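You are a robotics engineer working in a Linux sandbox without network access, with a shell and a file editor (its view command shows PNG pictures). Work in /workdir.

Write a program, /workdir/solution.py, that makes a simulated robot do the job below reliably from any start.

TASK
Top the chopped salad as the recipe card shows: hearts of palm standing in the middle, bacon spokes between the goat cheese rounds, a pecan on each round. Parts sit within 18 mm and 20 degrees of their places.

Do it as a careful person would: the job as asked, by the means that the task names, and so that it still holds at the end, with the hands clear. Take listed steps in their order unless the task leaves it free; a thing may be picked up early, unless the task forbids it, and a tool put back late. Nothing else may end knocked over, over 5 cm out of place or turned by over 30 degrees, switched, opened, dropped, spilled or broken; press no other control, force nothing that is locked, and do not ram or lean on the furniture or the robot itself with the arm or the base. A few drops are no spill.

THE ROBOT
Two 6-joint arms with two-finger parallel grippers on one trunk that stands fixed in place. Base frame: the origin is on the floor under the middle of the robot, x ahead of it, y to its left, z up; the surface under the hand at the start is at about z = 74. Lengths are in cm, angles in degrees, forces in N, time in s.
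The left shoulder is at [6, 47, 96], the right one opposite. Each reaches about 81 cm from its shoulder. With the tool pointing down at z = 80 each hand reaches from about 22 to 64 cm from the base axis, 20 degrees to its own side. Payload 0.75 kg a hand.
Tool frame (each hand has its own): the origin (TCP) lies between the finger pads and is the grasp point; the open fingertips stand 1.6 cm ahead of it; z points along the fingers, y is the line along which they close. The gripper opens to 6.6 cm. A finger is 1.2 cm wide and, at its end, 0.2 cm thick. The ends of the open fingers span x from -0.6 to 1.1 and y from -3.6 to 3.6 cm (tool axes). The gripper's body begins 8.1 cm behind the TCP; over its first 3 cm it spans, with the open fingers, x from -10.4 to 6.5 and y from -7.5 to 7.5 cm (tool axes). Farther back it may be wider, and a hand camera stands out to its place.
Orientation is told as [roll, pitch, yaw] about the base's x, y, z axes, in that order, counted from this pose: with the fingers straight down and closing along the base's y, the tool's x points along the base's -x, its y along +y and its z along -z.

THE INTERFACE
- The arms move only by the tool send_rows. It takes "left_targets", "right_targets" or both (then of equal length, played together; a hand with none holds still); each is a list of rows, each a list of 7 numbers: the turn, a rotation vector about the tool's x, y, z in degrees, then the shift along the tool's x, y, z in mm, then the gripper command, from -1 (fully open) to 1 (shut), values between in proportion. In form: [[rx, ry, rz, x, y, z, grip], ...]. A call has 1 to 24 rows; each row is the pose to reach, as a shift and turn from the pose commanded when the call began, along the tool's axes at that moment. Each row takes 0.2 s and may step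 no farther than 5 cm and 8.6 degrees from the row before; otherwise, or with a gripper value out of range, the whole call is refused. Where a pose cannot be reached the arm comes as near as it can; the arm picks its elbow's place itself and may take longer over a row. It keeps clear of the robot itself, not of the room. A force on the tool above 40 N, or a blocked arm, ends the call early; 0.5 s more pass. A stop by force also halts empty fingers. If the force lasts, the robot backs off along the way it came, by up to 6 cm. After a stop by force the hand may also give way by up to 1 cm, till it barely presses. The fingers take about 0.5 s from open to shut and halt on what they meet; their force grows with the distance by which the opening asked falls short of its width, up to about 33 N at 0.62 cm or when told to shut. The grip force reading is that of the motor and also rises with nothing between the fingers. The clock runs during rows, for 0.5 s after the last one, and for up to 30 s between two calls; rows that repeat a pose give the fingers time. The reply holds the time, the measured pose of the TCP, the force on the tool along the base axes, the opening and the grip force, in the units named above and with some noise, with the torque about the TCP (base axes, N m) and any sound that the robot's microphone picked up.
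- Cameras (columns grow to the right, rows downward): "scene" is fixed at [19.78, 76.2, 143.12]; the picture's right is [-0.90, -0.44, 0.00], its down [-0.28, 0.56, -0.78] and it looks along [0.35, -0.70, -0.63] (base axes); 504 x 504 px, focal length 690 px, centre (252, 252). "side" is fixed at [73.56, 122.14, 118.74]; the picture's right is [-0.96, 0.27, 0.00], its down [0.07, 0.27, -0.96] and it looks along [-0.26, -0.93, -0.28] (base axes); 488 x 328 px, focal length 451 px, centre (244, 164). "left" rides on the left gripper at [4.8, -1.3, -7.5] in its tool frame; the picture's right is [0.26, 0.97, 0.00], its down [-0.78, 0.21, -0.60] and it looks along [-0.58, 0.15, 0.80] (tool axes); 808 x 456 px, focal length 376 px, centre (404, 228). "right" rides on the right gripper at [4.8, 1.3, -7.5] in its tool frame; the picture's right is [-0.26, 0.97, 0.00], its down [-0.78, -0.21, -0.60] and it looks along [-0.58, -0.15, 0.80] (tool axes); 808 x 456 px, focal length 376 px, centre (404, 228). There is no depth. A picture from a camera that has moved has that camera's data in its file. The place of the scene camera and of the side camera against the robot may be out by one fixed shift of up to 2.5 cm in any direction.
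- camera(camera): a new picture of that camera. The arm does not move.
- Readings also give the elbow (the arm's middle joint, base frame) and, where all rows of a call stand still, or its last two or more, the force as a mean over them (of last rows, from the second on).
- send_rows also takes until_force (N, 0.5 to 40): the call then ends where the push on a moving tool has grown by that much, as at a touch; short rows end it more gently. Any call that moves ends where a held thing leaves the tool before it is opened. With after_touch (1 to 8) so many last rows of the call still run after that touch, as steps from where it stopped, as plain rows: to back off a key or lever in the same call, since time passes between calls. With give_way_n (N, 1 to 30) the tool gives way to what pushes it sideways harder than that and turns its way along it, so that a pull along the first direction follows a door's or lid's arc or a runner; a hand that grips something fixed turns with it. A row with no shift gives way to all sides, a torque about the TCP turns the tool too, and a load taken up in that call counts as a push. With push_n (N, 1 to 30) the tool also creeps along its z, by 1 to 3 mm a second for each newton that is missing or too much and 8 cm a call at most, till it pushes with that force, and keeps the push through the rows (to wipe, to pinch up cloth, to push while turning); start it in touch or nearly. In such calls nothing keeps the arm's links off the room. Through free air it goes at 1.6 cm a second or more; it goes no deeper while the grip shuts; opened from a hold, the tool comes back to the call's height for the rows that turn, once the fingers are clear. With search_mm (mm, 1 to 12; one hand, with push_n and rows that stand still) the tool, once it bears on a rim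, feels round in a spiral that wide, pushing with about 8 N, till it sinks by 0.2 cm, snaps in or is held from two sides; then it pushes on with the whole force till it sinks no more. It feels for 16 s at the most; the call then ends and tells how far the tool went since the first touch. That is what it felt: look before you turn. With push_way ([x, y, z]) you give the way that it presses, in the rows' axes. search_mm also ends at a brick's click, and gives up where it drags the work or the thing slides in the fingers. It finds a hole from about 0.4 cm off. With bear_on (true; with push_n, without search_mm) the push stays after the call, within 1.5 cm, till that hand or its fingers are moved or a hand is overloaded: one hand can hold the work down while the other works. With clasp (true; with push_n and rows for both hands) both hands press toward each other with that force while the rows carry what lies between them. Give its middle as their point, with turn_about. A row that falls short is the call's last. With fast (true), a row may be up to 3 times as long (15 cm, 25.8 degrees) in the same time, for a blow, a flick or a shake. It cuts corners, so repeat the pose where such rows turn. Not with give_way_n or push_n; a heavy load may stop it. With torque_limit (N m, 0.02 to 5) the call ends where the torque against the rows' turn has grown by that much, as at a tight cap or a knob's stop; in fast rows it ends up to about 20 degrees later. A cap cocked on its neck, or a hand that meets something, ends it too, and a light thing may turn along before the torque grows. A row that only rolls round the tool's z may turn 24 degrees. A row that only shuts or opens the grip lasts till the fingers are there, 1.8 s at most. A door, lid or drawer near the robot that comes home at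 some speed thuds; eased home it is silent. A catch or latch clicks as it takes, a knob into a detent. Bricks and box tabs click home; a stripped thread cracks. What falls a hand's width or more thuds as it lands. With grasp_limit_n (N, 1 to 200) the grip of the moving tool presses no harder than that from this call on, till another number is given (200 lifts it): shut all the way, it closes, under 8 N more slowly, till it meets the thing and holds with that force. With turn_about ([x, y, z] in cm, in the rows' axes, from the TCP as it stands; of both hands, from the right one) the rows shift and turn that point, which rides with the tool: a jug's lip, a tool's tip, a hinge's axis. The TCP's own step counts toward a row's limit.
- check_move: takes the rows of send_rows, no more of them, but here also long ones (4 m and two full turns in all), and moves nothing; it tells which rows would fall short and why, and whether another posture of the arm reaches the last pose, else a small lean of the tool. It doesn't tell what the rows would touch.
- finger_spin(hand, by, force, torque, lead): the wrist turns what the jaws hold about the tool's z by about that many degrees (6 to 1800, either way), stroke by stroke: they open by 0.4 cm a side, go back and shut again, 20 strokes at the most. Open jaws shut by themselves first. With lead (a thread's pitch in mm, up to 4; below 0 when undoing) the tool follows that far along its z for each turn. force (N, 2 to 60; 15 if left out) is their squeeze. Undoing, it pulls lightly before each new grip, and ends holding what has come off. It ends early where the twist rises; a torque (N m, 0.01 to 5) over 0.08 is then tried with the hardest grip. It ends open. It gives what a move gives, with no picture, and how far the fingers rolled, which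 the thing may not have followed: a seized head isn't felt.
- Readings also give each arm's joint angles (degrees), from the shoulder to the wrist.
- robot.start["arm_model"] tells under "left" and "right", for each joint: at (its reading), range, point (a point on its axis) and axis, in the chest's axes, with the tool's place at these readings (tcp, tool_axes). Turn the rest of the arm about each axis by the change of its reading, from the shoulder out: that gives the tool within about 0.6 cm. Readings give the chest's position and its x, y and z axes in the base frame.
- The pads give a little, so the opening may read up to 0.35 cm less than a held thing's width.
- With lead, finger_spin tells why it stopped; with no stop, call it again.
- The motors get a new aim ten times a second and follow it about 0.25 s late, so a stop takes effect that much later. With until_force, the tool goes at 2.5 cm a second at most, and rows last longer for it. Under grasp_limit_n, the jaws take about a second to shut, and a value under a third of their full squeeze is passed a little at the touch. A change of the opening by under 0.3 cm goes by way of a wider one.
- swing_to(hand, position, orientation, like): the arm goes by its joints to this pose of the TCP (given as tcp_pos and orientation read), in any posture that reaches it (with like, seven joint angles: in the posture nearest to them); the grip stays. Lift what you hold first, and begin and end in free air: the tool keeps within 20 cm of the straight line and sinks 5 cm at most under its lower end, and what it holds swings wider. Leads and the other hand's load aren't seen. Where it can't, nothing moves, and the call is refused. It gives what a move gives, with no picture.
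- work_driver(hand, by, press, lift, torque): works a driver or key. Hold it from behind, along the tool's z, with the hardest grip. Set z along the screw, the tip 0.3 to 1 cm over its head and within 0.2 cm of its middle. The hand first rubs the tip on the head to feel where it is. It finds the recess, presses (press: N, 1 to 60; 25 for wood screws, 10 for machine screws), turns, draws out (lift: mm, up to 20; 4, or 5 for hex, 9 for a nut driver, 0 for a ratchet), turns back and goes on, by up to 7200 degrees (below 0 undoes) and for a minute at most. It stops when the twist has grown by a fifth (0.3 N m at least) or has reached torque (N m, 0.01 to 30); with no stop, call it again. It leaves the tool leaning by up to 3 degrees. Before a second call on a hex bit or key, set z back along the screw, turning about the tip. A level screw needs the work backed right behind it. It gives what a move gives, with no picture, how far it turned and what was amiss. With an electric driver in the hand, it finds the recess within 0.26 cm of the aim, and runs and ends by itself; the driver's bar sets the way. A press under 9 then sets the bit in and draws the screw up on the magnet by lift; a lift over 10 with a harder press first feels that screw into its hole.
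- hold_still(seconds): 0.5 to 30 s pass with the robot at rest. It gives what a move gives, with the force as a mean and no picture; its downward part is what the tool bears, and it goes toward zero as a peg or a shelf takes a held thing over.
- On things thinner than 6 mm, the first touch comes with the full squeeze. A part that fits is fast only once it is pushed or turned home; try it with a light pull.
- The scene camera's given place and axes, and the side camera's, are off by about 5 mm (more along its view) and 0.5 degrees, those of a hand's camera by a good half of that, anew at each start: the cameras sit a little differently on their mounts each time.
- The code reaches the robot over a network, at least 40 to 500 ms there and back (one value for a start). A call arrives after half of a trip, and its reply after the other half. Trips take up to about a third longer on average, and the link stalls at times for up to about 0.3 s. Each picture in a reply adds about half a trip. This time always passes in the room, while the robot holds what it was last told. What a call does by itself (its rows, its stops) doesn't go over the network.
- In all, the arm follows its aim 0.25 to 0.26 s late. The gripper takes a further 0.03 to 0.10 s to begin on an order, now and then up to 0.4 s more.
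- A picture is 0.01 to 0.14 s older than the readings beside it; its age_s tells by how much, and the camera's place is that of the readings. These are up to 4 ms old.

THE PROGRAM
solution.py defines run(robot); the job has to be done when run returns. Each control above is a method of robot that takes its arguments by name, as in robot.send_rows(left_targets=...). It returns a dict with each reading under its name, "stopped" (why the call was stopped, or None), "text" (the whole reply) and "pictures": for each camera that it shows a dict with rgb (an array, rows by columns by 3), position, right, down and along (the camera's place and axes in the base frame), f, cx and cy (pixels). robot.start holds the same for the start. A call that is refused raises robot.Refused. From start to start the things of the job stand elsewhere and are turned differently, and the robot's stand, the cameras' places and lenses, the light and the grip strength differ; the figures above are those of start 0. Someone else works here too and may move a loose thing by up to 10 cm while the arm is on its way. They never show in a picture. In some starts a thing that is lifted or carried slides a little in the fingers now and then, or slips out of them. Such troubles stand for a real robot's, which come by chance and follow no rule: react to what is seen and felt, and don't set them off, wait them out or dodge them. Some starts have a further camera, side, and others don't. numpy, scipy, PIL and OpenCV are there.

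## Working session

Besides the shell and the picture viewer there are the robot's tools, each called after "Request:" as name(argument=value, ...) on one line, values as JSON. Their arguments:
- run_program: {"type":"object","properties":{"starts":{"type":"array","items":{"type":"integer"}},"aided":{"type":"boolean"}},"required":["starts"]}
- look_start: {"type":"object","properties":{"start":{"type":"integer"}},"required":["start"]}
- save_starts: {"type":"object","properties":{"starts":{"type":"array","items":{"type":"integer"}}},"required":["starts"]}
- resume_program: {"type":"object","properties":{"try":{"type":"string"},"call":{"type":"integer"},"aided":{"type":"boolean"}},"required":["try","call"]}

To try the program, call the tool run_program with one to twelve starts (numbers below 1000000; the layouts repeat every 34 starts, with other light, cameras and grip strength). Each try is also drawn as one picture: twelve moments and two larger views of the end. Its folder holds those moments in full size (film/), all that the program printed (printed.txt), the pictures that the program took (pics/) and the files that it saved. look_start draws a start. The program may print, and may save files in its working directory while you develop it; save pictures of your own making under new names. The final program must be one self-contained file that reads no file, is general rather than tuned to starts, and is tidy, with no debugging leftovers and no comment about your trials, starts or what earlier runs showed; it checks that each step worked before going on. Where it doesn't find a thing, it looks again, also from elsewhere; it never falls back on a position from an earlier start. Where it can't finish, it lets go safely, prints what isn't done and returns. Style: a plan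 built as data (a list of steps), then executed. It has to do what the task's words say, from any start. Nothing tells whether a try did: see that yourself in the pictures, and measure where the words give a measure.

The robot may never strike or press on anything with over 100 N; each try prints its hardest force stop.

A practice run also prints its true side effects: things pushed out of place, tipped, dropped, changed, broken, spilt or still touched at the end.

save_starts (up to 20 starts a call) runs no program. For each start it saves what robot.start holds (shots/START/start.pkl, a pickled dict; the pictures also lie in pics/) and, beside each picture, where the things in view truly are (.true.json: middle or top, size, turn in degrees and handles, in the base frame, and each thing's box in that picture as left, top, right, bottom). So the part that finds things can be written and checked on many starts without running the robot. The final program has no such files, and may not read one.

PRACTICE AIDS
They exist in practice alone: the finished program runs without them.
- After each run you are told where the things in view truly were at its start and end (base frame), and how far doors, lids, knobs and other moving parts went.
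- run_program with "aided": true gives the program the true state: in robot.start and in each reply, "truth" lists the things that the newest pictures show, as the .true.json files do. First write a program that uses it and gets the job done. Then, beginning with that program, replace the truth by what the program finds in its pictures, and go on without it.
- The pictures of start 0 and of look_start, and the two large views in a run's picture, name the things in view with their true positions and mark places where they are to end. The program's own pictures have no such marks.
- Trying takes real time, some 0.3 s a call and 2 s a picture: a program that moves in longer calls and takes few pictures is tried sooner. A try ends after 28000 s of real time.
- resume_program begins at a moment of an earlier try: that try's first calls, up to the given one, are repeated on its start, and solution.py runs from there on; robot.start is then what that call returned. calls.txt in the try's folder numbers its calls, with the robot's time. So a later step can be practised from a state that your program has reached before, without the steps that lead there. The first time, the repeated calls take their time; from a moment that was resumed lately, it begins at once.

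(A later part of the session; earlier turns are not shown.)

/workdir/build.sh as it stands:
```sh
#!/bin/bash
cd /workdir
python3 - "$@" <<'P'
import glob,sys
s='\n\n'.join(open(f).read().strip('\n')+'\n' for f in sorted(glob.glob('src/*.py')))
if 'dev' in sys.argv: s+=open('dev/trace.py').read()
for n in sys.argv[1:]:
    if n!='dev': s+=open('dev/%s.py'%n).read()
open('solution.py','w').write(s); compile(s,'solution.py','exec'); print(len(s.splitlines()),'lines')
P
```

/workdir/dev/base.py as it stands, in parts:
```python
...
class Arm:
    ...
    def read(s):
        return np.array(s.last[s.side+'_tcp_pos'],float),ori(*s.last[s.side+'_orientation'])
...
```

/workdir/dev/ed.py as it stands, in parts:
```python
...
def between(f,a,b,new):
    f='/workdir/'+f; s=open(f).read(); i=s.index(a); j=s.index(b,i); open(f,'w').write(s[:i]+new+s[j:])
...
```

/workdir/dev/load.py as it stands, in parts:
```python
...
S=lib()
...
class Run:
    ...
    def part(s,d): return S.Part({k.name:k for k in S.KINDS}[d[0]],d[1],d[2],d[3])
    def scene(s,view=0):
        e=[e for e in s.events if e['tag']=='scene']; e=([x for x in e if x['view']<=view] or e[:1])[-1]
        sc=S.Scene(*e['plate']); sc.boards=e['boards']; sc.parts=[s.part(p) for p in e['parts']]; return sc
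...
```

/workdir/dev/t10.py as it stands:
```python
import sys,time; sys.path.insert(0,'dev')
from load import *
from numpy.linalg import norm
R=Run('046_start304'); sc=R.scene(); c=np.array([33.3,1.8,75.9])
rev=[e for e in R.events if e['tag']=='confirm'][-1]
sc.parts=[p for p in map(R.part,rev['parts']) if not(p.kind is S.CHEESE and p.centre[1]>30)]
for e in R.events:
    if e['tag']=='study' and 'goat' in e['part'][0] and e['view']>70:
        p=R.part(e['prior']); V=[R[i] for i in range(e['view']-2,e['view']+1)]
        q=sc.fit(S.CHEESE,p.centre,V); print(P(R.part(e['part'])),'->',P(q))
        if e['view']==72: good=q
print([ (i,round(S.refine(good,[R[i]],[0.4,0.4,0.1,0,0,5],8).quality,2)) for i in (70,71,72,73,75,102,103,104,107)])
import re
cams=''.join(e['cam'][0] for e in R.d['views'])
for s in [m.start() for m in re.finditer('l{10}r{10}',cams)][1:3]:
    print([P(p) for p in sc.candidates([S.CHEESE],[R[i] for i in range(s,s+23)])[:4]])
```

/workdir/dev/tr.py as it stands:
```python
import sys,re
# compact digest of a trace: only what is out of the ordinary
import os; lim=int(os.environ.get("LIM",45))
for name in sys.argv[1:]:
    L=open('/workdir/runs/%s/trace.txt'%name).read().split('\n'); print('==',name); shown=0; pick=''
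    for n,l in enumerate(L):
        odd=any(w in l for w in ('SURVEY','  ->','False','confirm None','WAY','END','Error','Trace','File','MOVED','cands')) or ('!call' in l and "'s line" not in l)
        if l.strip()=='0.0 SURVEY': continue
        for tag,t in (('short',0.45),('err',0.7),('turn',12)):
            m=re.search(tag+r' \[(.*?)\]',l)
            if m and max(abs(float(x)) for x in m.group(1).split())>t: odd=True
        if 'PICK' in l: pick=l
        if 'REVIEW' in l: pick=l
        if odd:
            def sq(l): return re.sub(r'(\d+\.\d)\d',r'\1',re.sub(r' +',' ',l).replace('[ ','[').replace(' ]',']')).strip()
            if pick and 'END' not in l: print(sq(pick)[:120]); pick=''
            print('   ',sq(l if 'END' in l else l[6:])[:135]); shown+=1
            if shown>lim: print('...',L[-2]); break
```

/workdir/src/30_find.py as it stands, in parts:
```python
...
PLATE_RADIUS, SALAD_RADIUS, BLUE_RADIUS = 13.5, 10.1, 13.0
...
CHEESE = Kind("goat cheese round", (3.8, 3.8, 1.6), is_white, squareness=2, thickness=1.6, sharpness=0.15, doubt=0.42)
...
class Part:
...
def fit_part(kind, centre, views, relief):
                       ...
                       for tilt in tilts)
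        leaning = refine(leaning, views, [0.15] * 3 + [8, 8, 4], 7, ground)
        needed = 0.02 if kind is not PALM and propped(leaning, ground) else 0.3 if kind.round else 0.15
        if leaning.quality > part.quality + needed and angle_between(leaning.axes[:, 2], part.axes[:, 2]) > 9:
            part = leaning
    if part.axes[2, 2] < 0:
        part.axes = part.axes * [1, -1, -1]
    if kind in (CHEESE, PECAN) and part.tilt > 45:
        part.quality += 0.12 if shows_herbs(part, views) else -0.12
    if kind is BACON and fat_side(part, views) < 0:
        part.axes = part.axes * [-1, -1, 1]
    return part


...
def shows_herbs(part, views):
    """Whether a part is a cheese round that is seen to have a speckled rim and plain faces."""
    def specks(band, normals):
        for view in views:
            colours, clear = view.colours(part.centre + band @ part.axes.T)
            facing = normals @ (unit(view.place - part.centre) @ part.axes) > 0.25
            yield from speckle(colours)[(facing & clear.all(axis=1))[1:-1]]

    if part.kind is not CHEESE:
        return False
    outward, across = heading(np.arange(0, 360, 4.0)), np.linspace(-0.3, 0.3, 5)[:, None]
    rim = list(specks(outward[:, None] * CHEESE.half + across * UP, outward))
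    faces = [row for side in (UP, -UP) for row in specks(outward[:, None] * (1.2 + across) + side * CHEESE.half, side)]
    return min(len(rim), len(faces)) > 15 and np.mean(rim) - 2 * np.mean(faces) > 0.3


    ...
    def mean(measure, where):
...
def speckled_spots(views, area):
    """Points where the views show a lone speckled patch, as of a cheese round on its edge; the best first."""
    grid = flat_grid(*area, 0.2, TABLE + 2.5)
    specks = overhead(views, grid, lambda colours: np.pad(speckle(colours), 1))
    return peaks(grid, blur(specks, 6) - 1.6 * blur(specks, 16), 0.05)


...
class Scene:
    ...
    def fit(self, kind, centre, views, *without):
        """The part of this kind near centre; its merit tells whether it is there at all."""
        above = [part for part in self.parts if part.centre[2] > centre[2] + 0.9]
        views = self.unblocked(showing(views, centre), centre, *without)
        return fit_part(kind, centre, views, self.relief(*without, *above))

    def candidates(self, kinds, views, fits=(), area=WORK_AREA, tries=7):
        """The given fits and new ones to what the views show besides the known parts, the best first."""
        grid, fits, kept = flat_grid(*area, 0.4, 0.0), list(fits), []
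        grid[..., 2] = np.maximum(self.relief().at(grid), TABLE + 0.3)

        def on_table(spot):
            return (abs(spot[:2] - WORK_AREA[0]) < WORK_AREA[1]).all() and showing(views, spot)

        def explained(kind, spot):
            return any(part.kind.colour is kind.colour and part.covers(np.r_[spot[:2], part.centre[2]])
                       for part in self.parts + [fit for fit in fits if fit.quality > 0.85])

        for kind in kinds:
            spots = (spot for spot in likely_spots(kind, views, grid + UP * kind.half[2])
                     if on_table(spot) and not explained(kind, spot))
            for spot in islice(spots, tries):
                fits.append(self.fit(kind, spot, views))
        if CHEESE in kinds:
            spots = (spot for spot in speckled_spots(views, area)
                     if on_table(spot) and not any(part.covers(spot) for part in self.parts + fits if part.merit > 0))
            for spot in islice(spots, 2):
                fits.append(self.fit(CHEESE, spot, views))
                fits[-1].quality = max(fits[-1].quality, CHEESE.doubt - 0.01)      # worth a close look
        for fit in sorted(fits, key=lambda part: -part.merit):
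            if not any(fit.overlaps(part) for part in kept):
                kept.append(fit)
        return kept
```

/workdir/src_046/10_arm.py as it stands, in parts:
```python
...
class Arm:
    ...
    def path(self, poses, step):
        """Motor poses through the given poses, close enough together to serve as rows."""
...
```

```bash
cd /workdir; cat > /tmp/e.py <<'E'
import sys; sys.path.insert(0,'dev'); from ed import *
sub(F,"np.mean(rim) - 2 * np.mean(faces) > 0.3","np.mean(rim) - 2 * np.mean(faces) > 0.23")
between(F,"        if CHEESE in kinds:\n","        for fit in sorted(fits","""        if CHEESE in kinds:
            known = self.parts + [fit for fit in fits if fit.merit > 0]
            spots = (spot for spot in speckled_spots(views, area) if norm(spot - self.middle) > PLATE_RADIUS
                     and on_table(spot) and all(norm(spot - part.centre) > 2 for part in known))
            for spot in islice(spots, 2):
                fits.append(self.fit(CHEESE, spot, views))
                fits[-1].quality = max(fits[-1].quality, CHEESE.doubt - 0.01)      # worth a close look
""")
E
python3 /tmp/e.py; (python3 dev/t10.py | grep -E "q0.[4-9]" | cut -c1-150 >/tmp/o1 2>&1 & python3 dev/t13.py 048_start200 > /tmp/o2 2>&1; wait); cat /tmp/o1 /tmp/o2
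cat > dev/t14.py <<'E'
import sys,time,re; sys.path.insert(0,'dev')
from load import *
from numpy.linalg import norm
for name in sys.argv[1:]:
    R=Run(name); sc=R.scene(); sc.parts=[]; V=R.survey
    T={tuple(t['centre']):t for v in V for t in v.truth if t['size'][0]<7}.values()
    def tag(p,T):
        t=min(T,key=lambda t:norm((t['centre']-p.centre)[:2])); d=norm((t['centre']-p.centre)[:2])
        return t['name'][0] if d<2.5 else '(%d,%d)'%tuple(p.centre[:2])
    print(name,' '.join('%s=%s:t%d q%.2f'%(p.kind.name[0],tag(p,T),p.tilt,p.quality) for p in sc.candidates([S.PALM,S.CHEESE],V)[3:9]))
E
(python3 dev/t14.py 046_start304 046_start8 046_start39 048_start200 >/tmp/o1 2>&1 & python3 dev/t14.py 046_start252 046_start290 048_start236 > /tmp/o2 2>&1; wait); cat /tmp/o1 /tmp/o2
```

```text
g[33.26  1.89 75.91] t89 y72 q0.26 -> g[33.26  1.89 75.91] t89 y72 q0.50
g[33.22  1.84 74.88] t0 y-7 q0.29 -> g[33.24  1.83 75.95] t89 y72 q0.49
g[33.24  1.85 75.88] t89 y73 q0.26 -> g[33.24  1.85 75.88] t89 y73 q0.50
g[33.24  1.83 75.88] t89 y72 q0.27 -> g[33.24  1.83 75.88] t89 y72 q0.51
g[33.25  1.82 75.87] t89 y73 q0.27 -> g[33.25  1.82 75.87] t89 y73 q0.51
g[33.28  1.81 75.87] t89 y74 q0.27 -> g[33.28  1.81 75.87] t89 y74 q0.51
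['g[55.75 24.4  75.84] t0 y-26 q0.85', 'g[56.64 14.42 75.85] t0 y-25 q0.70', 'g[56.48 42.83 74.71] t0 y-31 q0.52', 'g[60.27 28.02 75.8 ] t89 y86 q0.47
['g[33.17  1.85 75.87] t89 y71 q0.58', 'g[ 51.64 -16.33  77.36] t76 y-6 q0.38', 'g[ 47.56 -16.6   76.89] t0 y-7 q0.32', 'g[50.24 10.44 74.4 ] t0 y-27 
048_start200 162 gE0.3:t89 q0.86 gE1.0:t89 q0.41 hE2.5:t89 q0.41 (42,11):t89 q0.31 hE1.4:t0 q0.29
048_start200 200 gE0.4:t89 q0.88 gE0.0:t89 q0.41 gE0.2:t89 q0.41 (27,39):t39 q0.41 (28,36):t9 q0.40
    g[32.16  9.41 75.71] t89 y156 q0.52 0.47/0.01@0.29 0.20/0.01@0.19 0.23/0.01@0.45
    g[32.19  9.41 75.72] t89 y-22 q0.55 0.30/0.01@0.44 0.24/0.01@0.20 0.46/0.01@0.30
    g[ 35.61 -10.45  75.96] t89 y53 q0.55 0.49/0.00@0.39 0.37/0.00@0.07 0.39/0.00@0.43
    g[40.17 26.97 76.82] t89 y155 q0.97 0.23/0.00@0.41 0.19/0.14@0.01 0.46/0.01@0.40
046_start304 h=h:t0 q0.71 h=h:t0 q0.62 g=g:t0 q0.54 h=(77,5):t89 q0.38 g=(55,10):t0 q0.31 g=(58,-19):t0 q0.28
046_start8 h=h:t89 q0.68 h=h:t0 q0.59 h=h:t0 q0.56 g=(79,-37):t0 q0.41 g=c:t0 q0.41 g=(38,41):t44 q0.39
046_start39 g=(76,3):t89 q0.50 h=h:t0 q0.52 h=h:t0 q0.50 h=h:t0 q0.48 g=(50,37):t14 q0.44 g=(47,37):t9 q0.40
048_start200 h=h:t0 q0.70 h=h:t89 q0.65 h=h:t89 q0.61 h=(46,30):t89 q0.46
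046_start252 h=h:t0 q0.71 h=h:t0 q0.68 h=h:t0 q0.62 h=(79,14):t89 q0.43 g=(55,20):t25 q0.41 g=(49,19):t0 q0.29
046_start290 h=h:t0 q0.66 h=h:t89 q0.66 h=h:t0 q0.58 g=(53,8):t89 q0.38 g=(46,8):t35 q0.38 h=(48,31):t89 q0.29
048_start236 h=h:t0 q0.68 h=h:t0 q0.66 g=g:t0 q0.54 h=(79,4):t0 q0.43 g=(58,-19):t22 q0.35 g=(55,10):t0 q0.32
```

```bash
cd /workdir; cat > /tmp/e.py <<'E'
import sys; sys.path.insert(0,'dev'); from ed import *
sub(F,"np.mean(rim) - 2 * np.mean(faces) > 0.23","np.mean(rim) > 0.23 and np.mean(faces) < 0.06")
E
python3 /tmp/e.py; (python3 dev/t14.py 046_start39 >/tmp/o1 2>&1; python3 dev/t10.py | grep -E "q0.[4-9]" | cut -c1-150 >>/tmp/o1 & python3 dev/t13.py 048_start236 048_start304 > /tmp/o2 2>&1; wait); cat /tmp/o1; cut -c1-110 /tmp/o2; awk 'length>120' src/*.py; ./build.sh dev
```

```text
046_start39 g=(76,3):t89 q0.50 h=h:t0 q0.52 h=h:t0 q0.50 h=h:t0 q0.48 g=(50,37):t14 q0.44 g=(47,37):t9 q0.40
g[33.26  1.89 75.91] t89 y72 q0.26 -> g[33.26  1.89 75.91] t89 y72 q0.50
g[33.22  1.84 74.88] t0 y-7 q0.29 -> g[33.24  1.83 75.95] t89 y72 q0.49
g[33.24  1.85 75.88] t89 y73 q0.26 -> g[33.24  1.85 75.88] t89 y73 q0.50
g[33.24  1.83 75.88] t89 y72 q0.27 -> g[33.24  1.83 75.88] t89 y72 q0.51
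g[33.25  1.82 75.87] t89 y73 q0.27 -> g[33.25  1.82 75.87] t89 y73 q0.51
g[33.28  1.81 75.87] t89 y74 q0.27 -> g[33.28  1.81 75.87] t89 y74 q0.51
['g[55.75 24.4  75.84] t0 y-26 q0.85', 'g[56.64 14.42 75.85] t0 y-25 q0.70', 'g[56.48 42.83 74.71] t0 y-31 q0.52', 'g[60.27 28.02 75.8 ] t89 y86 q0.47
['g[33.17  1.85 75.87] t89 y71 q0.58', 'g[ 51.64 -16.33  77.36] t76 y-6 q0.38', 'g[ 47.56 -16.6   76.89] t0 y-7 q0.32', 'g[50.24 10.44 74.4 ] t0 y-27 
048_start236 41 gE0.4:t89 q0.95 gE0.3:t89 q0.57 gE0.2:t89 q0.51 (51,-16):t75 q0.34 (50,10):t0 q0.29
048_start236 79 gE0.5:t89 q0.92 gE0.4:t89 q0.62 gE0.2:t89 q0.53 (52,-16):t77 q0.32 (58,-19):t0 q0.26
    g[36.93 30.98 75.93] t89 y160 q0.55 0.50/0.03@0.42 0.53/0.15@0.02 0.63/0.01@0.42
    g[45.94 25.92 76.93] t89 y6 q0.91 0.41/0.01@0.46 0.41/0.01@0.22 0.45/0.03@0.27
    g[31.14 27.76 75.92] t89 y-26 q0.55 0.56/0.01@0.43 0.49/0.13@0.06 0.46/0.01@0.40
    g[31.16 27.78 75.9 ] t89 y-26 q0.53 0.55/0.01@0.43 0.47/0.11@0.06 0.48/0.02@0.39
    g[40.39 29.58 75.93] t89 y159 q0.64 0.54/0.03@0.42 0.42/0.21@0.00 0.48/0.00@0.41
048_start304 41 gE0.4:t89 q0.90 gE0.1:t89 q0.55 gE0.2:t89 q0.54 (52,-16):t75 q0.42 (63,-2):t53 q0.32
048_start304 79 gE0.4:t89 q0.88 gE0.3:t89 q0.52 gE0.1:t89 q0.51 (52,-16):t76 q0.33 (50,10):t0 q0.27
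    g[32.27  9.51 75.9 ] t89 y-24 q0.53 0.62/0.00@0.30 0.55/0.02@0.19 0.62/0.00@0.45
    g[37.74 30.91 75.88] t89 y-30 q0.54 0.50/0.01@0.40 0.42/0.17@0.08 0.41/0.01@0.43
    g[46.61 26.34 76.85] t89 y-9 q0.93 0.52/0.04@0.36 0.51/0.04@0.09 0.56/0.01@0.43
    g[37.77 30.91 75.91] t89 y149 q0.54 0.50/0.02@0.36 0.44/0.21@0.07 0.38/0.02@0.42
    g[32.28  9.54 75.88] t89 y154 q0.53 0.67/0.01@0.43 0.57/0.01@0.18 0.58/0.02@0.30
1693 lines
```

```bash
cd /workdir; cat > /tmp/e.py <<'E'
import sys; sys.path.insert(0,'dev'); from ed import *
sub(F,"        part.quality += 0.12 if shows_herbs(part, views) else -0.12\n","""        part.quality -= 0.12        # they seldom stand on edge, so that takes more evidence
        if part.quality > 0.4 * kind.doubt and shows_herbs(part, views):
            part.quality = max(part.quality, kind.doubt + 0.05)
""")
E
python3 /tmp/e.py; python3 dev/t10.py | grep -E "q0.[4-9]" | cut -c1-100 | head -3; ./build.sh dev
```

```text
g[33.26  1.89 75.91] t89 y72 q0.26 -> g[33.26  1.89 75.91] t89 y72 q0.47
g[33.22  1.84 74.88] t0 y-7 q0.29 -> g[33.24  1.83 75.95] t89 y72 q0.47
g[33.24  1.85 75.88] t89 y73 q0.26 -> g[33.24  1.85 75.88] t89 y73 q0.47
1695 lines
```

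Request:
run_program(starts=[304,180,200], aided=true)

```text
start 304: the program ran to its end; ended at 846 s after 414 calls; force stops 0; side effects: none; picture: runs/049_start304/film.png
truly, at the start (base frame, cm): salad plate middle [52.9, -5.0, 75.4], turned -90.0 degrees; heart of palm piece middle [53.6, 30.7, 76.3], turned 85.0 degrees; heart of palm piece middle [35.9, 24.4, 75.3], turned 76.0 degrees; heart of palm piece middle [34.6, 18.5, 75.3], turned -42.0 degrees; bacon strip middle [57.1, -23.2, 75.5], turned 15.0 degrees; bacon strip middle [63.0, -53.1, 74.5], turned 78.0 degrees; bacon strip middle [61.0, -39.5, 75.1], turned -162.0 degrees; goat cheese round middle [56.7, 42.4, 74.8], turned 22.0 degrees; goat cheese round middle [55.9, 24.1, 75.8], turned 33.0 degrees; goat cheese round middle [56.7, 14.1, 75.8], turned -59.0 degrees; candied pecan middle [35.4, -12.2, 74.5], turned -18.0 degrees; candied pecan middle [44.6, -32.7, 75.5], turned -1.0 degrees; candied pecan middle [45.1, -39.9, 75.5], turned 7.0 degrees; white prep board middle [49.3, -32.4, 74.5], turned -86.0 degrees; maple prep board middle [51.0, 23.5, 74.5], turned -90.0 degrees
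truly, at the end (base frame, cm): salad plate middle [52.9, -5.0, 75.4], turned -90.0 degrees; heart of palm piece middle [51.5, -7.2, 78.1], turned 144.0 degrees; heart of palm piece middle [52.0, -3.3, 78.1], turned 118.0 degrees; heart of palm piece middle [54.9, -5.1, 78.1], turned 33.0 degrees; bacon strip middle [56.2, 0.6, 77.3], turned 60.0 degrees; bacon strip middle [46.0, -5.3, 77.3], turned 178.0 degrees; bacon strip middle [56.1, -11.0, 77.3], turned -63.0 degrees; goat cheese round middle [49.2, -10.8, 77.6], turned 116.0 degrees; goat cheese round middle [59.6, -5.3, 77.6], turned -46.0 degrees; goat cheese round middle [49.3, 1.0, 77.6], turned -92.0 degrees; candied pecan middle [59.4, -5.3, 78.9], turned -179.0 degrees; candied pecan middle [48.9, 0.5, 78.9], turned -61.0 degrees; candied pecan middle [49.2, -10.8, 78.9], turned 59.0 degrees; white prep board middle [49.4, -32.3, 74.5], turned -87.0 degrees; maple prep board middle [51.0, 23.5, 74.5], turned -90.0 degrees
The salad is topped.

start 180: the program ran to its end; ended at 591 s after 272 calls; force stops 0; side effects: none; picture: runs/049_start180/film.png
truly, at the start (base frame, cm): salad plate middle [57.2, -4.1, 75.4], turned -86.0 degrees; heart of palm piece middle [74.5, 26.5, 75.3], turned 56.0 degrees; heart of palm piece middle [43.0, 19.9, 76.3], turned 143.0 degrees; heart of palm piece middle [54.5, 38.4, 75.3], turned -171.0 degrees; bacon strip middle [34.5, -22.1, 74.5], turned 62.0 degrees; bacon strip middle [58.5, -47.6, 75.3], turned -92.0 degrees; bacon strip middle [67.0, -30.3, 74.5], turned 96.0 degrees; goat cheese round middle [55.0, 30.7, 75.8], turned 7.0 degrees; goat cheese round middle [55.0, 23.5, 75.8], turned -5.0 degrees; goat cheese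 round middle [55.0, 16.3, 75.8], turned 3.0 degrees; candied pecan middle [44.0, -29.3, 75.5], turned 12.0 degrees; candied pecan middle [45.2, -34.3, 75.5], turned -70.0 degrees; candied pecan middle [46.4, -39.4, 75.5], turned 164.0 degrees; maple prep board middle [51.0, 23.5, 74.5], turned -90.0 degrees; white prep board middle [49.3, -36.1, 74.5], turned -85.0 degrees
truly, at the end (base frame, cm): salad plate middle [57.2, -4.1, 75.4], turned -86.0 degrees; heart of palm piece middle [74.5, 26.5, 75.3], turned 56.0 degrees; heart of palm piece middle [43.0, 19.9, 76.3], turned 143.0 degrees; heart of palm piece middle [54.5, 38.4, 75.3], turned -171.0 degrees; bacon strip middle [34.5, -22.1, 74.5], turned 62.0 degrees; bacon strip middle [58.5, -47.6, 75.3], turned -92.0 degrees; bacon strip middle [67.0, -30.3, 74.5], turned 96.0 degrees; goat cheese round middle [55.0, 30.7, 75.8], turned 7.0 degrees; goat cheese round middle [55.0, 23.5, 75.8], turned -5.0 degrees; goat cheese round middle [55.0, 16.3, 75.8], turned 3.0 degrees; candied pecan middle [44.0, -29.3, 75.5], turned 12.0 degrees; candied pecan middle [45.2, -34.3, 75.5], turned -70.0 degrees; candied pecan middle [46.4, -39.4, 75.5], turned 164.0 degrees; white prep board middle [49.3, -36.1, 74.5], turned -85.0 degrees; maple prep board middle [51.0, 23.5, 74.5], turned -90.0 degrees
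Not finished: a hand camera shows too little of the table to guide its arm. Not in place: 3 x heart of palm, 3 x bacon strip, 3 x goat cheese round, 3 x pecan.

start 200: the program ran to its end; ended at 906 s after 454 calls; force stops 0; side effects: none; picture: runs/049_start200/film.png
truly, at the start (base frame, cm): salad plate middle [55.7, 5.5, 75.4], turned -88.0 degrees; heart of palm piece middle [26.2, 43.0, 75.2], turned -93.0 degrees; heart of palm piece middle [63.5, 37.5, 75.3], turned -116.0 degrees; heart of palm piece middle [28.8, 23.4, 75.2], turned -75.0 degrees; bacon strip middle [69.7, -22.1, 74.5], turned 66.0 degrees; bacon strip middle [30.3, -8.5, 74.5], turned 77.0 degrees; bacon strip middle [29.4, -19.7, 74.5], turned 110.0 degrees; goat cheese round middle [41.9, 44.7, 75.8], turned -11.0 degrees; goat cheese round middle [43.2, 34.2, 75.8], turned 3.0 degrees; goat cheese round middle [44.9, 27.9, 75.8], turned 133.0 degrees; candied pecan middle [46.3, -16.3, 75.5], turned 7.0 degrees; candied pecan middle [46.3, -23.5, 75.5], turned -5.0 degrees; candied pecan middle [46.3, -30.7, 75.5], turned 3.0 degrees; white prep board middle [51.0, -23.5, 74.5], turned -90.0 degrees; maple prep board middle [39.2, 33.7, 74.5], turned -82.0 degrees
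truly, at the end (base frame, cm): salad plate middle [55.7, 5.5, 75.4], turned -88.0 degrees; heart of palm piece middle [54.6, 7.4, 78.1], turned -127.0 degrees; heart of palm piece middle [57.9, 5.4, 78.1], turned -149.0 degrees; heart of palm piece middle [54.2, 4.1, 78.1], turned -37.0 degrees; bacon strip middle [48.7, 5.3, 77.3], turned -180.0 degrees; bacon strip middle [58.9, 11.3, 77.3], turned 62.0 degrees; bacon strip middle [59.6, -0.7, 77.3], turned -60.0 degrees; goat cheese round middle [52.1, 11.2, 77.6], turned 17.0 degrees; goat cheese round middle [52.3, -0.5, 77.6], turned -85.0 degrees; goat cheese round middle [62.3, 6.0, 77.6], turned -152.0 degrees; candied pecan middle [52.4, -0.4, 78.9], turned 60.0 degrees; candied pecan middle [62.7, 6.4, 78.9], turned 4.0 degrees; candied pecan middle [52.2, 11.3, 78.9], turned -58.0 degrees; maple prep board middle [39.2, 33.7, 74.5], turned -82.0 degrees; white prep board middle [51.2, -23.5, 74.5], turned -90.0 degrees
The salad is topped.
```

```bash
cd /workdir; python3 dev/score.py $(ls runs | tail -3); LIM=12 python3 dev/tr.py $(ls runs | tail -3) | cut -c1-150; grep " cal " runs/$(ls runs | tail -3 | grep 180)/trace.txt | cut -c1-190
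```

```text
049_start180 BAD h 342/410/290 mm dz2.8 | b 352/307/381 mm 2/88/36 deg dz2.8 | g 286/293/265 mm dz1.8 | c 361/324/305 mm 74/68/80 deg dz3.4
049_start200 OK  h 3/3/7 mm | b 1/3/7 mm 0/2/2 deg | g 3/1/3 mm | c 7/1/2 mm 2/0/2 deg
049_start304 OK  h 1/1/7 mm | b 2/4/3 mm 0/2/3 deg | g 3/3/4 mm | c 4/7/4 mm 1/1/1 deg
== 049_start180
    cal False [-0. 0.1 -0.6 -4.3 -0.6 -1.4 -0.1 0.1 0. 0.3 0.1 0.0] [0. -0.0 -0.0 -3.1 3.2 -3.1 -0.2 -0.1 0.0 0.5 0.3 0.2]
    cal False [0. 0.2 -0.7 -4.2 -0.5 -1.5 -0.1 0.1 -0.0 0.3 0.1 0.0] [-0. -0.0 -0.0 -6.4 2.0 -2.6 -0.2 -0.0 0.0 0.4 0.3 0.2]
    cal False [-0. 0.3 -0.8 -4.2 -0.4 -1.5 -0.1 0.2 0. 0.2 0.2 0.0] [0. 0. 0. 0. 0. 0. -0.1 0.1 0.0 0.4 0.3 0.2]
    cal False [0. 0.3 -0.8 -4.2 -0.3 -1.5 -0.1 0.1 -0. 0.3 0.1 0.0] [0. -0.1 -0.1 -4.6 1.9 -3.0 -0.1 -0.2 0. 0.5 0.3 0.2]
    cal False [0. 0.3 -0.8 -4.2 -0.3 -1.5 -0.1 0.1 -0.0 0.3 0.1 0.0] [0. -0.1 -0.0 -5.1 2.0 -3.2 -0.0 -0.1 0.0 0.4 0.3 0.2]
    cal False [-0. 0.2 -0.8 -4.2 -0.3 -1.5 -0.1 0.2 -0.0 0.2 0.1 0.0] [0. 0.0 0.0 -3.5 1.5 -5.1 -0.1 0.0 0.0 0.4 0.3 0.2]
    590.6 END cpu 105 pictures 120 calls 272
== 049_start200
349.2 PICK call 171 left cost 2.2 b[30.3 -8.3 74.3] t0 y76 q0.8 => b[58.5 11.6 77.3] t0 y61 q0.0
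    picked False w 3.9
    cands b[38.4 -9.0 74.5] t0 y76 q0.9 ; b[30.0 -7.8 74.4] t0 y-6 q0.0
    -> b[38.4 -9.0 74.5] t0 y76 q0.9 TRUE[38.5 -9.1 74.5] t0 y77
582.4 PICK call 288 left cost 1.3 g[42.6 34.3 75.7] t0 y-25 q0.8 => g[52.2 -0.2 77.6] t0 y-118 q0.0
    -> g[41.3 44.7 75.7] t0 y-33 q0.7 TRUE[41.9 44.7 75.8] t0 y-11
    905.7 END cpu 86 pictures 87 calls 454
== 049_start304
282.7 REVIEW
    -> b[57.4 -23.0 75.4] t0 y15 q0.9 TRUE[57.1 -23.2 75.5] t0 y15
312.4 PICK call 144 right cost 1.8 b[57.4 -23.0 75.4] t0 y15 q0.9 => b[56.3 0.9 77.3] t0 y59 q0.0
    -> b[61.2 -39.4 75.0] t10 y-159 q0.9 TRUE[60.9 -39.5 75.1] t10 y-162
    846.2 END cpu 63 pictures 86 calls 414
  80.1 cal False [-0.    0.18 -0.6  -4.31 -0.61 -1.49 -0.14  0.18  0.    0.31  0.18  0.01] [ 0.   -0.08 -0.08 -3.15  3.25 -3.1  -0.22 -0.19  0.03  0.5   0.32  0.22]
 171.4 cal False [ 0.    0.26 -0.74 -4.28 -0.5  -1.52 -0.14  0.19 -0.01  0.31  0.18  0.04] [-0.   -0.06 -0.05 -6.47  2.08 -2.65 -0.21 -0.08  0.04  0.48  0.32  0.21]
 271.0 cal False [-0.    0.31 -0.83 -4.27 -0.41 -1.56 -0.1   0.22  0.    0.29  0.2   0.04] [ 0.    0.    0.    0.    0.    0.   -0.15  0.14  0.07  0.44  0.32  0.22]
 370.5 cal False [ 0.    0.35 -0.87 -4.26 -0.39 -1.57 -0.11  0.19 -0.    0.3   0.19  0.03] [ 0.   -0.13 -0.14 -4.68  1.98 -3.08 -0.12 -0.26  0.    0.52  0.33  0.23]
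 468.6 cal False [ 0.    0.3  -0.85 -4.27 -0.38 -1.54 -0.14  0.19 -0.03  0.3   0.18  0.07] [ 0.   -0.12 -0.09 -5.15  2.06 -3.22 -0.05 -0.12  0.06  0.49  0.34  0.22]
 568.5 cal False [-0.    0.26 -0.84 -4.28 -0.38 -1.55 -0.12  0.21 -0.01  0.29  0.19  0.07] [ 0.    0.01  0.05 -3.51  1.59 -5.13 -0.13  0.05  0.02  0.46  0.33  0.22]
```

```bash
cd /workdir; ./build.sh; rm -rf src_050; cp -r src src_050; awk 'length>120' solution.py; grep -nEi "truth|open\(|pickle|debug|todo|trial|print\(|start [0-9]|_say|import " solution.py | cut -c1-150; python3 - <<'E'
import ast,re
s=open('/workdir/solution.py').read(); t=ast.parse(s)
names=[n.name for n in ast.walk(t) if isinstance(n,(ast.FunctionDef,ast.ClassDef))]+[x.id for n in t.body if isinstance(n,ast.Assign) for g in n.targets for x in ast.walk(g) if isinstance(x,ast.Name)]+[a.asname or a.name for n in t.body if isinstance(n,(ast.Import,ast.ImportFrom)) for a in n.names]
print('unused:',[n for n in names if len(re.findall(r'\b'+n+r'\b',s))<2])
E
sed -n 176,291p src/10_arm.py; md5sum solution.py; cat dev/score.py
```

```text
1625 lines
8:from copy import copy
9:from dataclasses import dataclass
10:from itertools import combinations, islice, product
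12:import cv2
13:import numpy as np
14:from numpy.linalg import norm
15:from scipy.optimize import least_squares
16:from scipy.spatial.transform import Rotation
689:    """Cross-entropy search around zero.  score takes the trials and how coarsely to judge them."""
692:        trials = mean + rng.normal(size=(count, len(mean))) * spread
693:        best = trials[np.argsort(-score(trials, min(1.2 * spread[:2].mean(), 0.45)))[:count // 8]]
1619:        print("The salad is topped.")
1621:        print(f"Not finished: {trouble}. Not in place: {cook.shortfall()}.")
1625:        print(f"The hands are not clear: {trouble}.")
unused: ['run', '__post_init__', '__getitem__']
    @property
    def pose(self):
        return self.true_pose(*self.reading())

    @property
    def aimed(self):
        return self.true_pose(*self.aim)

    @property
    def width(self):
        return self.reply[self.side + "_width"]

    @property
    def support(self):
        """The upward force on the hand, from its share across the arm: along it, the reading is mostly friction."""
        out = unit(self.reading()[0] - self.shoulder)
        across = UP - out * out[2]
        return across @ self.reply[self.side + "_contact_force"] / across[2]

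    def coordinates(self, tip, axes):
        """Place, lean and yaw, the yaw counted so that paths avoid the wrist's end stops."""
        lean = swing(-UP, axes[:, 2])
        tilt = rotvec_of(lean)
        outward = bearing(tip - (self.hand + TIP[2]) * axes[:, 2] - self.shoulder)
        return np.r_[tip, -tilt[1], tilt[0], outward + wrap(bearing(-(lean.T @ axes)[:, 0]) - outward)]

    def motor_pose(self, coordinates):
        """The TCP pose to command, leant outward as far as the arm's length calls for."""
        tip, lean, yaw = coordinates[:3], coordinates[3:5].copy(), coordinates[5]
        for _ in range(40):
            axes = leaning_axes(lean, yaw)
            wrist = tip - axes @ TIP - self.hand * axes[:, 2]
            excess = -self.leeway(wrist) - 0.3
            if excess < 0.01 or norm(lean) > 60:
                break
            lean += unit((wrist - self.shoulder)[:2]) * min(2.5 * excess, 4.0)
        return self.with_offsets(tip - axes @ TIP, axes, -self.errors[:6])

    def path(self, poses, step):
        """Motor poses through the given poses, close enough together to serve as rows."""
        rows, here = [self.aim], self.coordinates(*self.aimed)
        for pose in poses:
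            there = self.coordinates(*pose)
            change = there - here
            count = int(max(norm(change[:3]) / step, (norm(change[3:5]) + abs(change[5])) / 7.5)) + 1
            for i in range(count):
                rows += bridge(rows[-1], self.motor_pose(here + change * (i + 1) / count))
            here = there
        return rows[1:]

    def send(self, poses, openings, **options):
        """Play motor poses as rows.  Returns False if the robot did not play them to the end."""
        for first in range(0, len(poses), 20):
            chunk, (tcp, axes) = poses[first:first + 20], self.aim
            rows = [[*rotvec_of(axes.T @ a), *(axes.T @ (p - tcp) * 10), 1 - 2 * opening / FULL_OPENING]
                    for (p, a), opening in zip(chunk, openings[first:])]
            self.reply = self.robot.send_rows(**{self.side + "_targets": np.array(rows).tolist()}, **options)
            self.opening = openings[first + len(chunk) - 1]
            played = not self.reply["stopped"] and norm(self.reading()[0] - chunk[-1][0]) < 3.5
            self.aim = chunk[-1] if played else self.reading()
            if self.width < self.load - 0.5 and not self.take_hold():
                raise Slip
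            if not played:
                return False
        if norm(self.reading()[0] - self.aim[0]) > 1.5:     # more than the joints give: the robot has shifted its aim
            self.aim = self.reading()[0], self.aim[1]
        return True

    def move(self, *poses, opening=None, step=3.5, hold=1, **options):
        rows = self.path(poses, step)
        rows += [rows[-1]] * hold
        opening = self.opening if opening is None else float(np.clip(opening, 0, FULL_OPENING))
        return self.send(rows, [opening] * len(rows), **options)

    def ease_to(self, tip, axes, back, opening=None):
        """Come to a pose in a straight line through tip + back, making up for how the soft joints trail their aim.

        The last part of the way is felt, and it ends where the hand comes to bear on something.
        """
        near = self.aimed[0] + tip + back - self.pose[0]
        self.move((near + 2.5 * unit(back), axes), (near, axes), opening=opening, step=2.0)
        stops = 0
        for stage in [unit(back) * 0.7] + [0.0] * 5:
            if norm(tip - self.pose[0]) < 0.15 or self.support > TOUCH or stops > 1:
                break
            played = self.move((self.aimed[0] + tip + stage - self.pose[0], axes), step=0.5, until_force=JAM)
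            stops = 0 if played else stops + 1

    def rise(self, height):
        """Go straight up.  On any other line the soft joints would first slide the hand sideways."""
        tip, axes = self.aimed
        self.move((tip + height * UP, axes), step=1.2, hold=0)

    def grip(self, opening, **options):
        """Move the fingers, after easing off whatever the hand bears on so that they don't drag it."""
        self.load = 0.0
        if self.support > 0.6 * TOUCH:
            reach = (self.aim[0] - self.shoulder) * [1, 1, 0]
            lift = min((self.support - 1) * norm(reach) ** 2 / STIFFNESS, 1.4)
            self.send([(self.aim[0] + lift * (UP + 0.2 * unit(reach)), self.aim[1])], [self.opening])
        self.send([self.aim] * 3, [opening] * 3, **options)

    def take_hold(self):
        """Shut the fingers till they stand still.  Returns whether there is something between them."""
        for _ in range(4):
            before = self.width
            self.grip(0.0, grasp_limit_n=SQUEEZE)
            if self.width > before - 0.08:
                break
        self.load = self.width if self.width > 0.5 else 0.0
        return self.load > 0

    def look(self):
        return View(self, self.robot.camera(camera=self.side)["pictures"][self.side])


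8bd385a7c86038861caf9950d249db44  solution.py
# score.py RUN...            : from the last truth in an aided run's log
# score.py - < lines "label px py pyaw | h x y z ... | b x y z yaw ... | g x y z ... | p x y z yaw ..."
import sys,pickle,numpy as np
from itertools import permutations
SPEC={'h':(1.93,0,78.1,0),'b':(6.67,60,77.3,1),'g':(6.7,0,77.6,0),'c':(6.7,0,78.9,1)}
def score(label,pl,parts):
    out=[];ok=True
    for k,(r,a0,z,yawed) in SPEC.items():
        A=pl[2]+90+a0+np.array([0,120,240]); G=np.c_[pl[0]+r*np.cos(np.radians(A)),pl[1]+r*np.sin(np.radians(A)),[z]*3]; Q=np.array(parts.get(k,[]))
        if len(Q)<3: out.append(k+' only %d seen'%len(Q)); ok=False; continue
        p=list(min(permutations(range(len(Q)),3),key=lambda p:np.linalg.norm(Q[list(p),:3]-G,axis=1).max())); d=np.linalg.norm(Q[p,:3]-G,axis=1)*10
        per=360 if k=='b' else 180
        e=abs((Q[p,3]-A+per/2)%per-per/2) if yawed else np.zeros(3)
        ok&=d.max()<18 and e.max()<20 and abs(Q[p,2]-z).max()<0.35
        out.append('%s %s mm'%(k,'/'.join('%.0f'%x for x in d))+(' %s deg'%'/'.join('%.0f'%x for x in e) if yawed else '')+(' dz%.1f'%abs(Q[p,2]-z).max() if abs(Q[p,2]-z).max()>0.15 else ''))
    print(label,'OK ' if ok else 'BAD',' | '.join(out))
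if sys.argv[1]=='-':
    for l in sys.stdin:
        if not l.strip(): continue
        f=[x.split() for x in l.split('|')]; parts={}
        for k,x in zip('hbgc',f[1:]):
            v=np.array(x,float).reshape(3,-1); parts[k]=np.c_[v,np.zeros((3,4-v.shape[1]))]
        score(f[0][0],np.array(f[0][1:],float),parts)
else:
    for name in sys.argv[1:]:
        d=pickle.load(open('/workdir/runs/%s/log.pkl'%name,'rb')); seen={}
        for v in d['views'][-3:]:
            for t in v['truth'] or []: seen[t['name'],tuple(np.round(t['centre'],0))]=t
        pl=[t for t in seen.values() if t['name']=='salad plate'][-1]; parts={}
        for t in seen.values():
            if t['size'][0]<7: parts.setdefault(t['name'][0],[]).append([*t['centre'],t['yaw']])
        score(name,[*pl['centre'][:2],pl['yaw']],parts)
```

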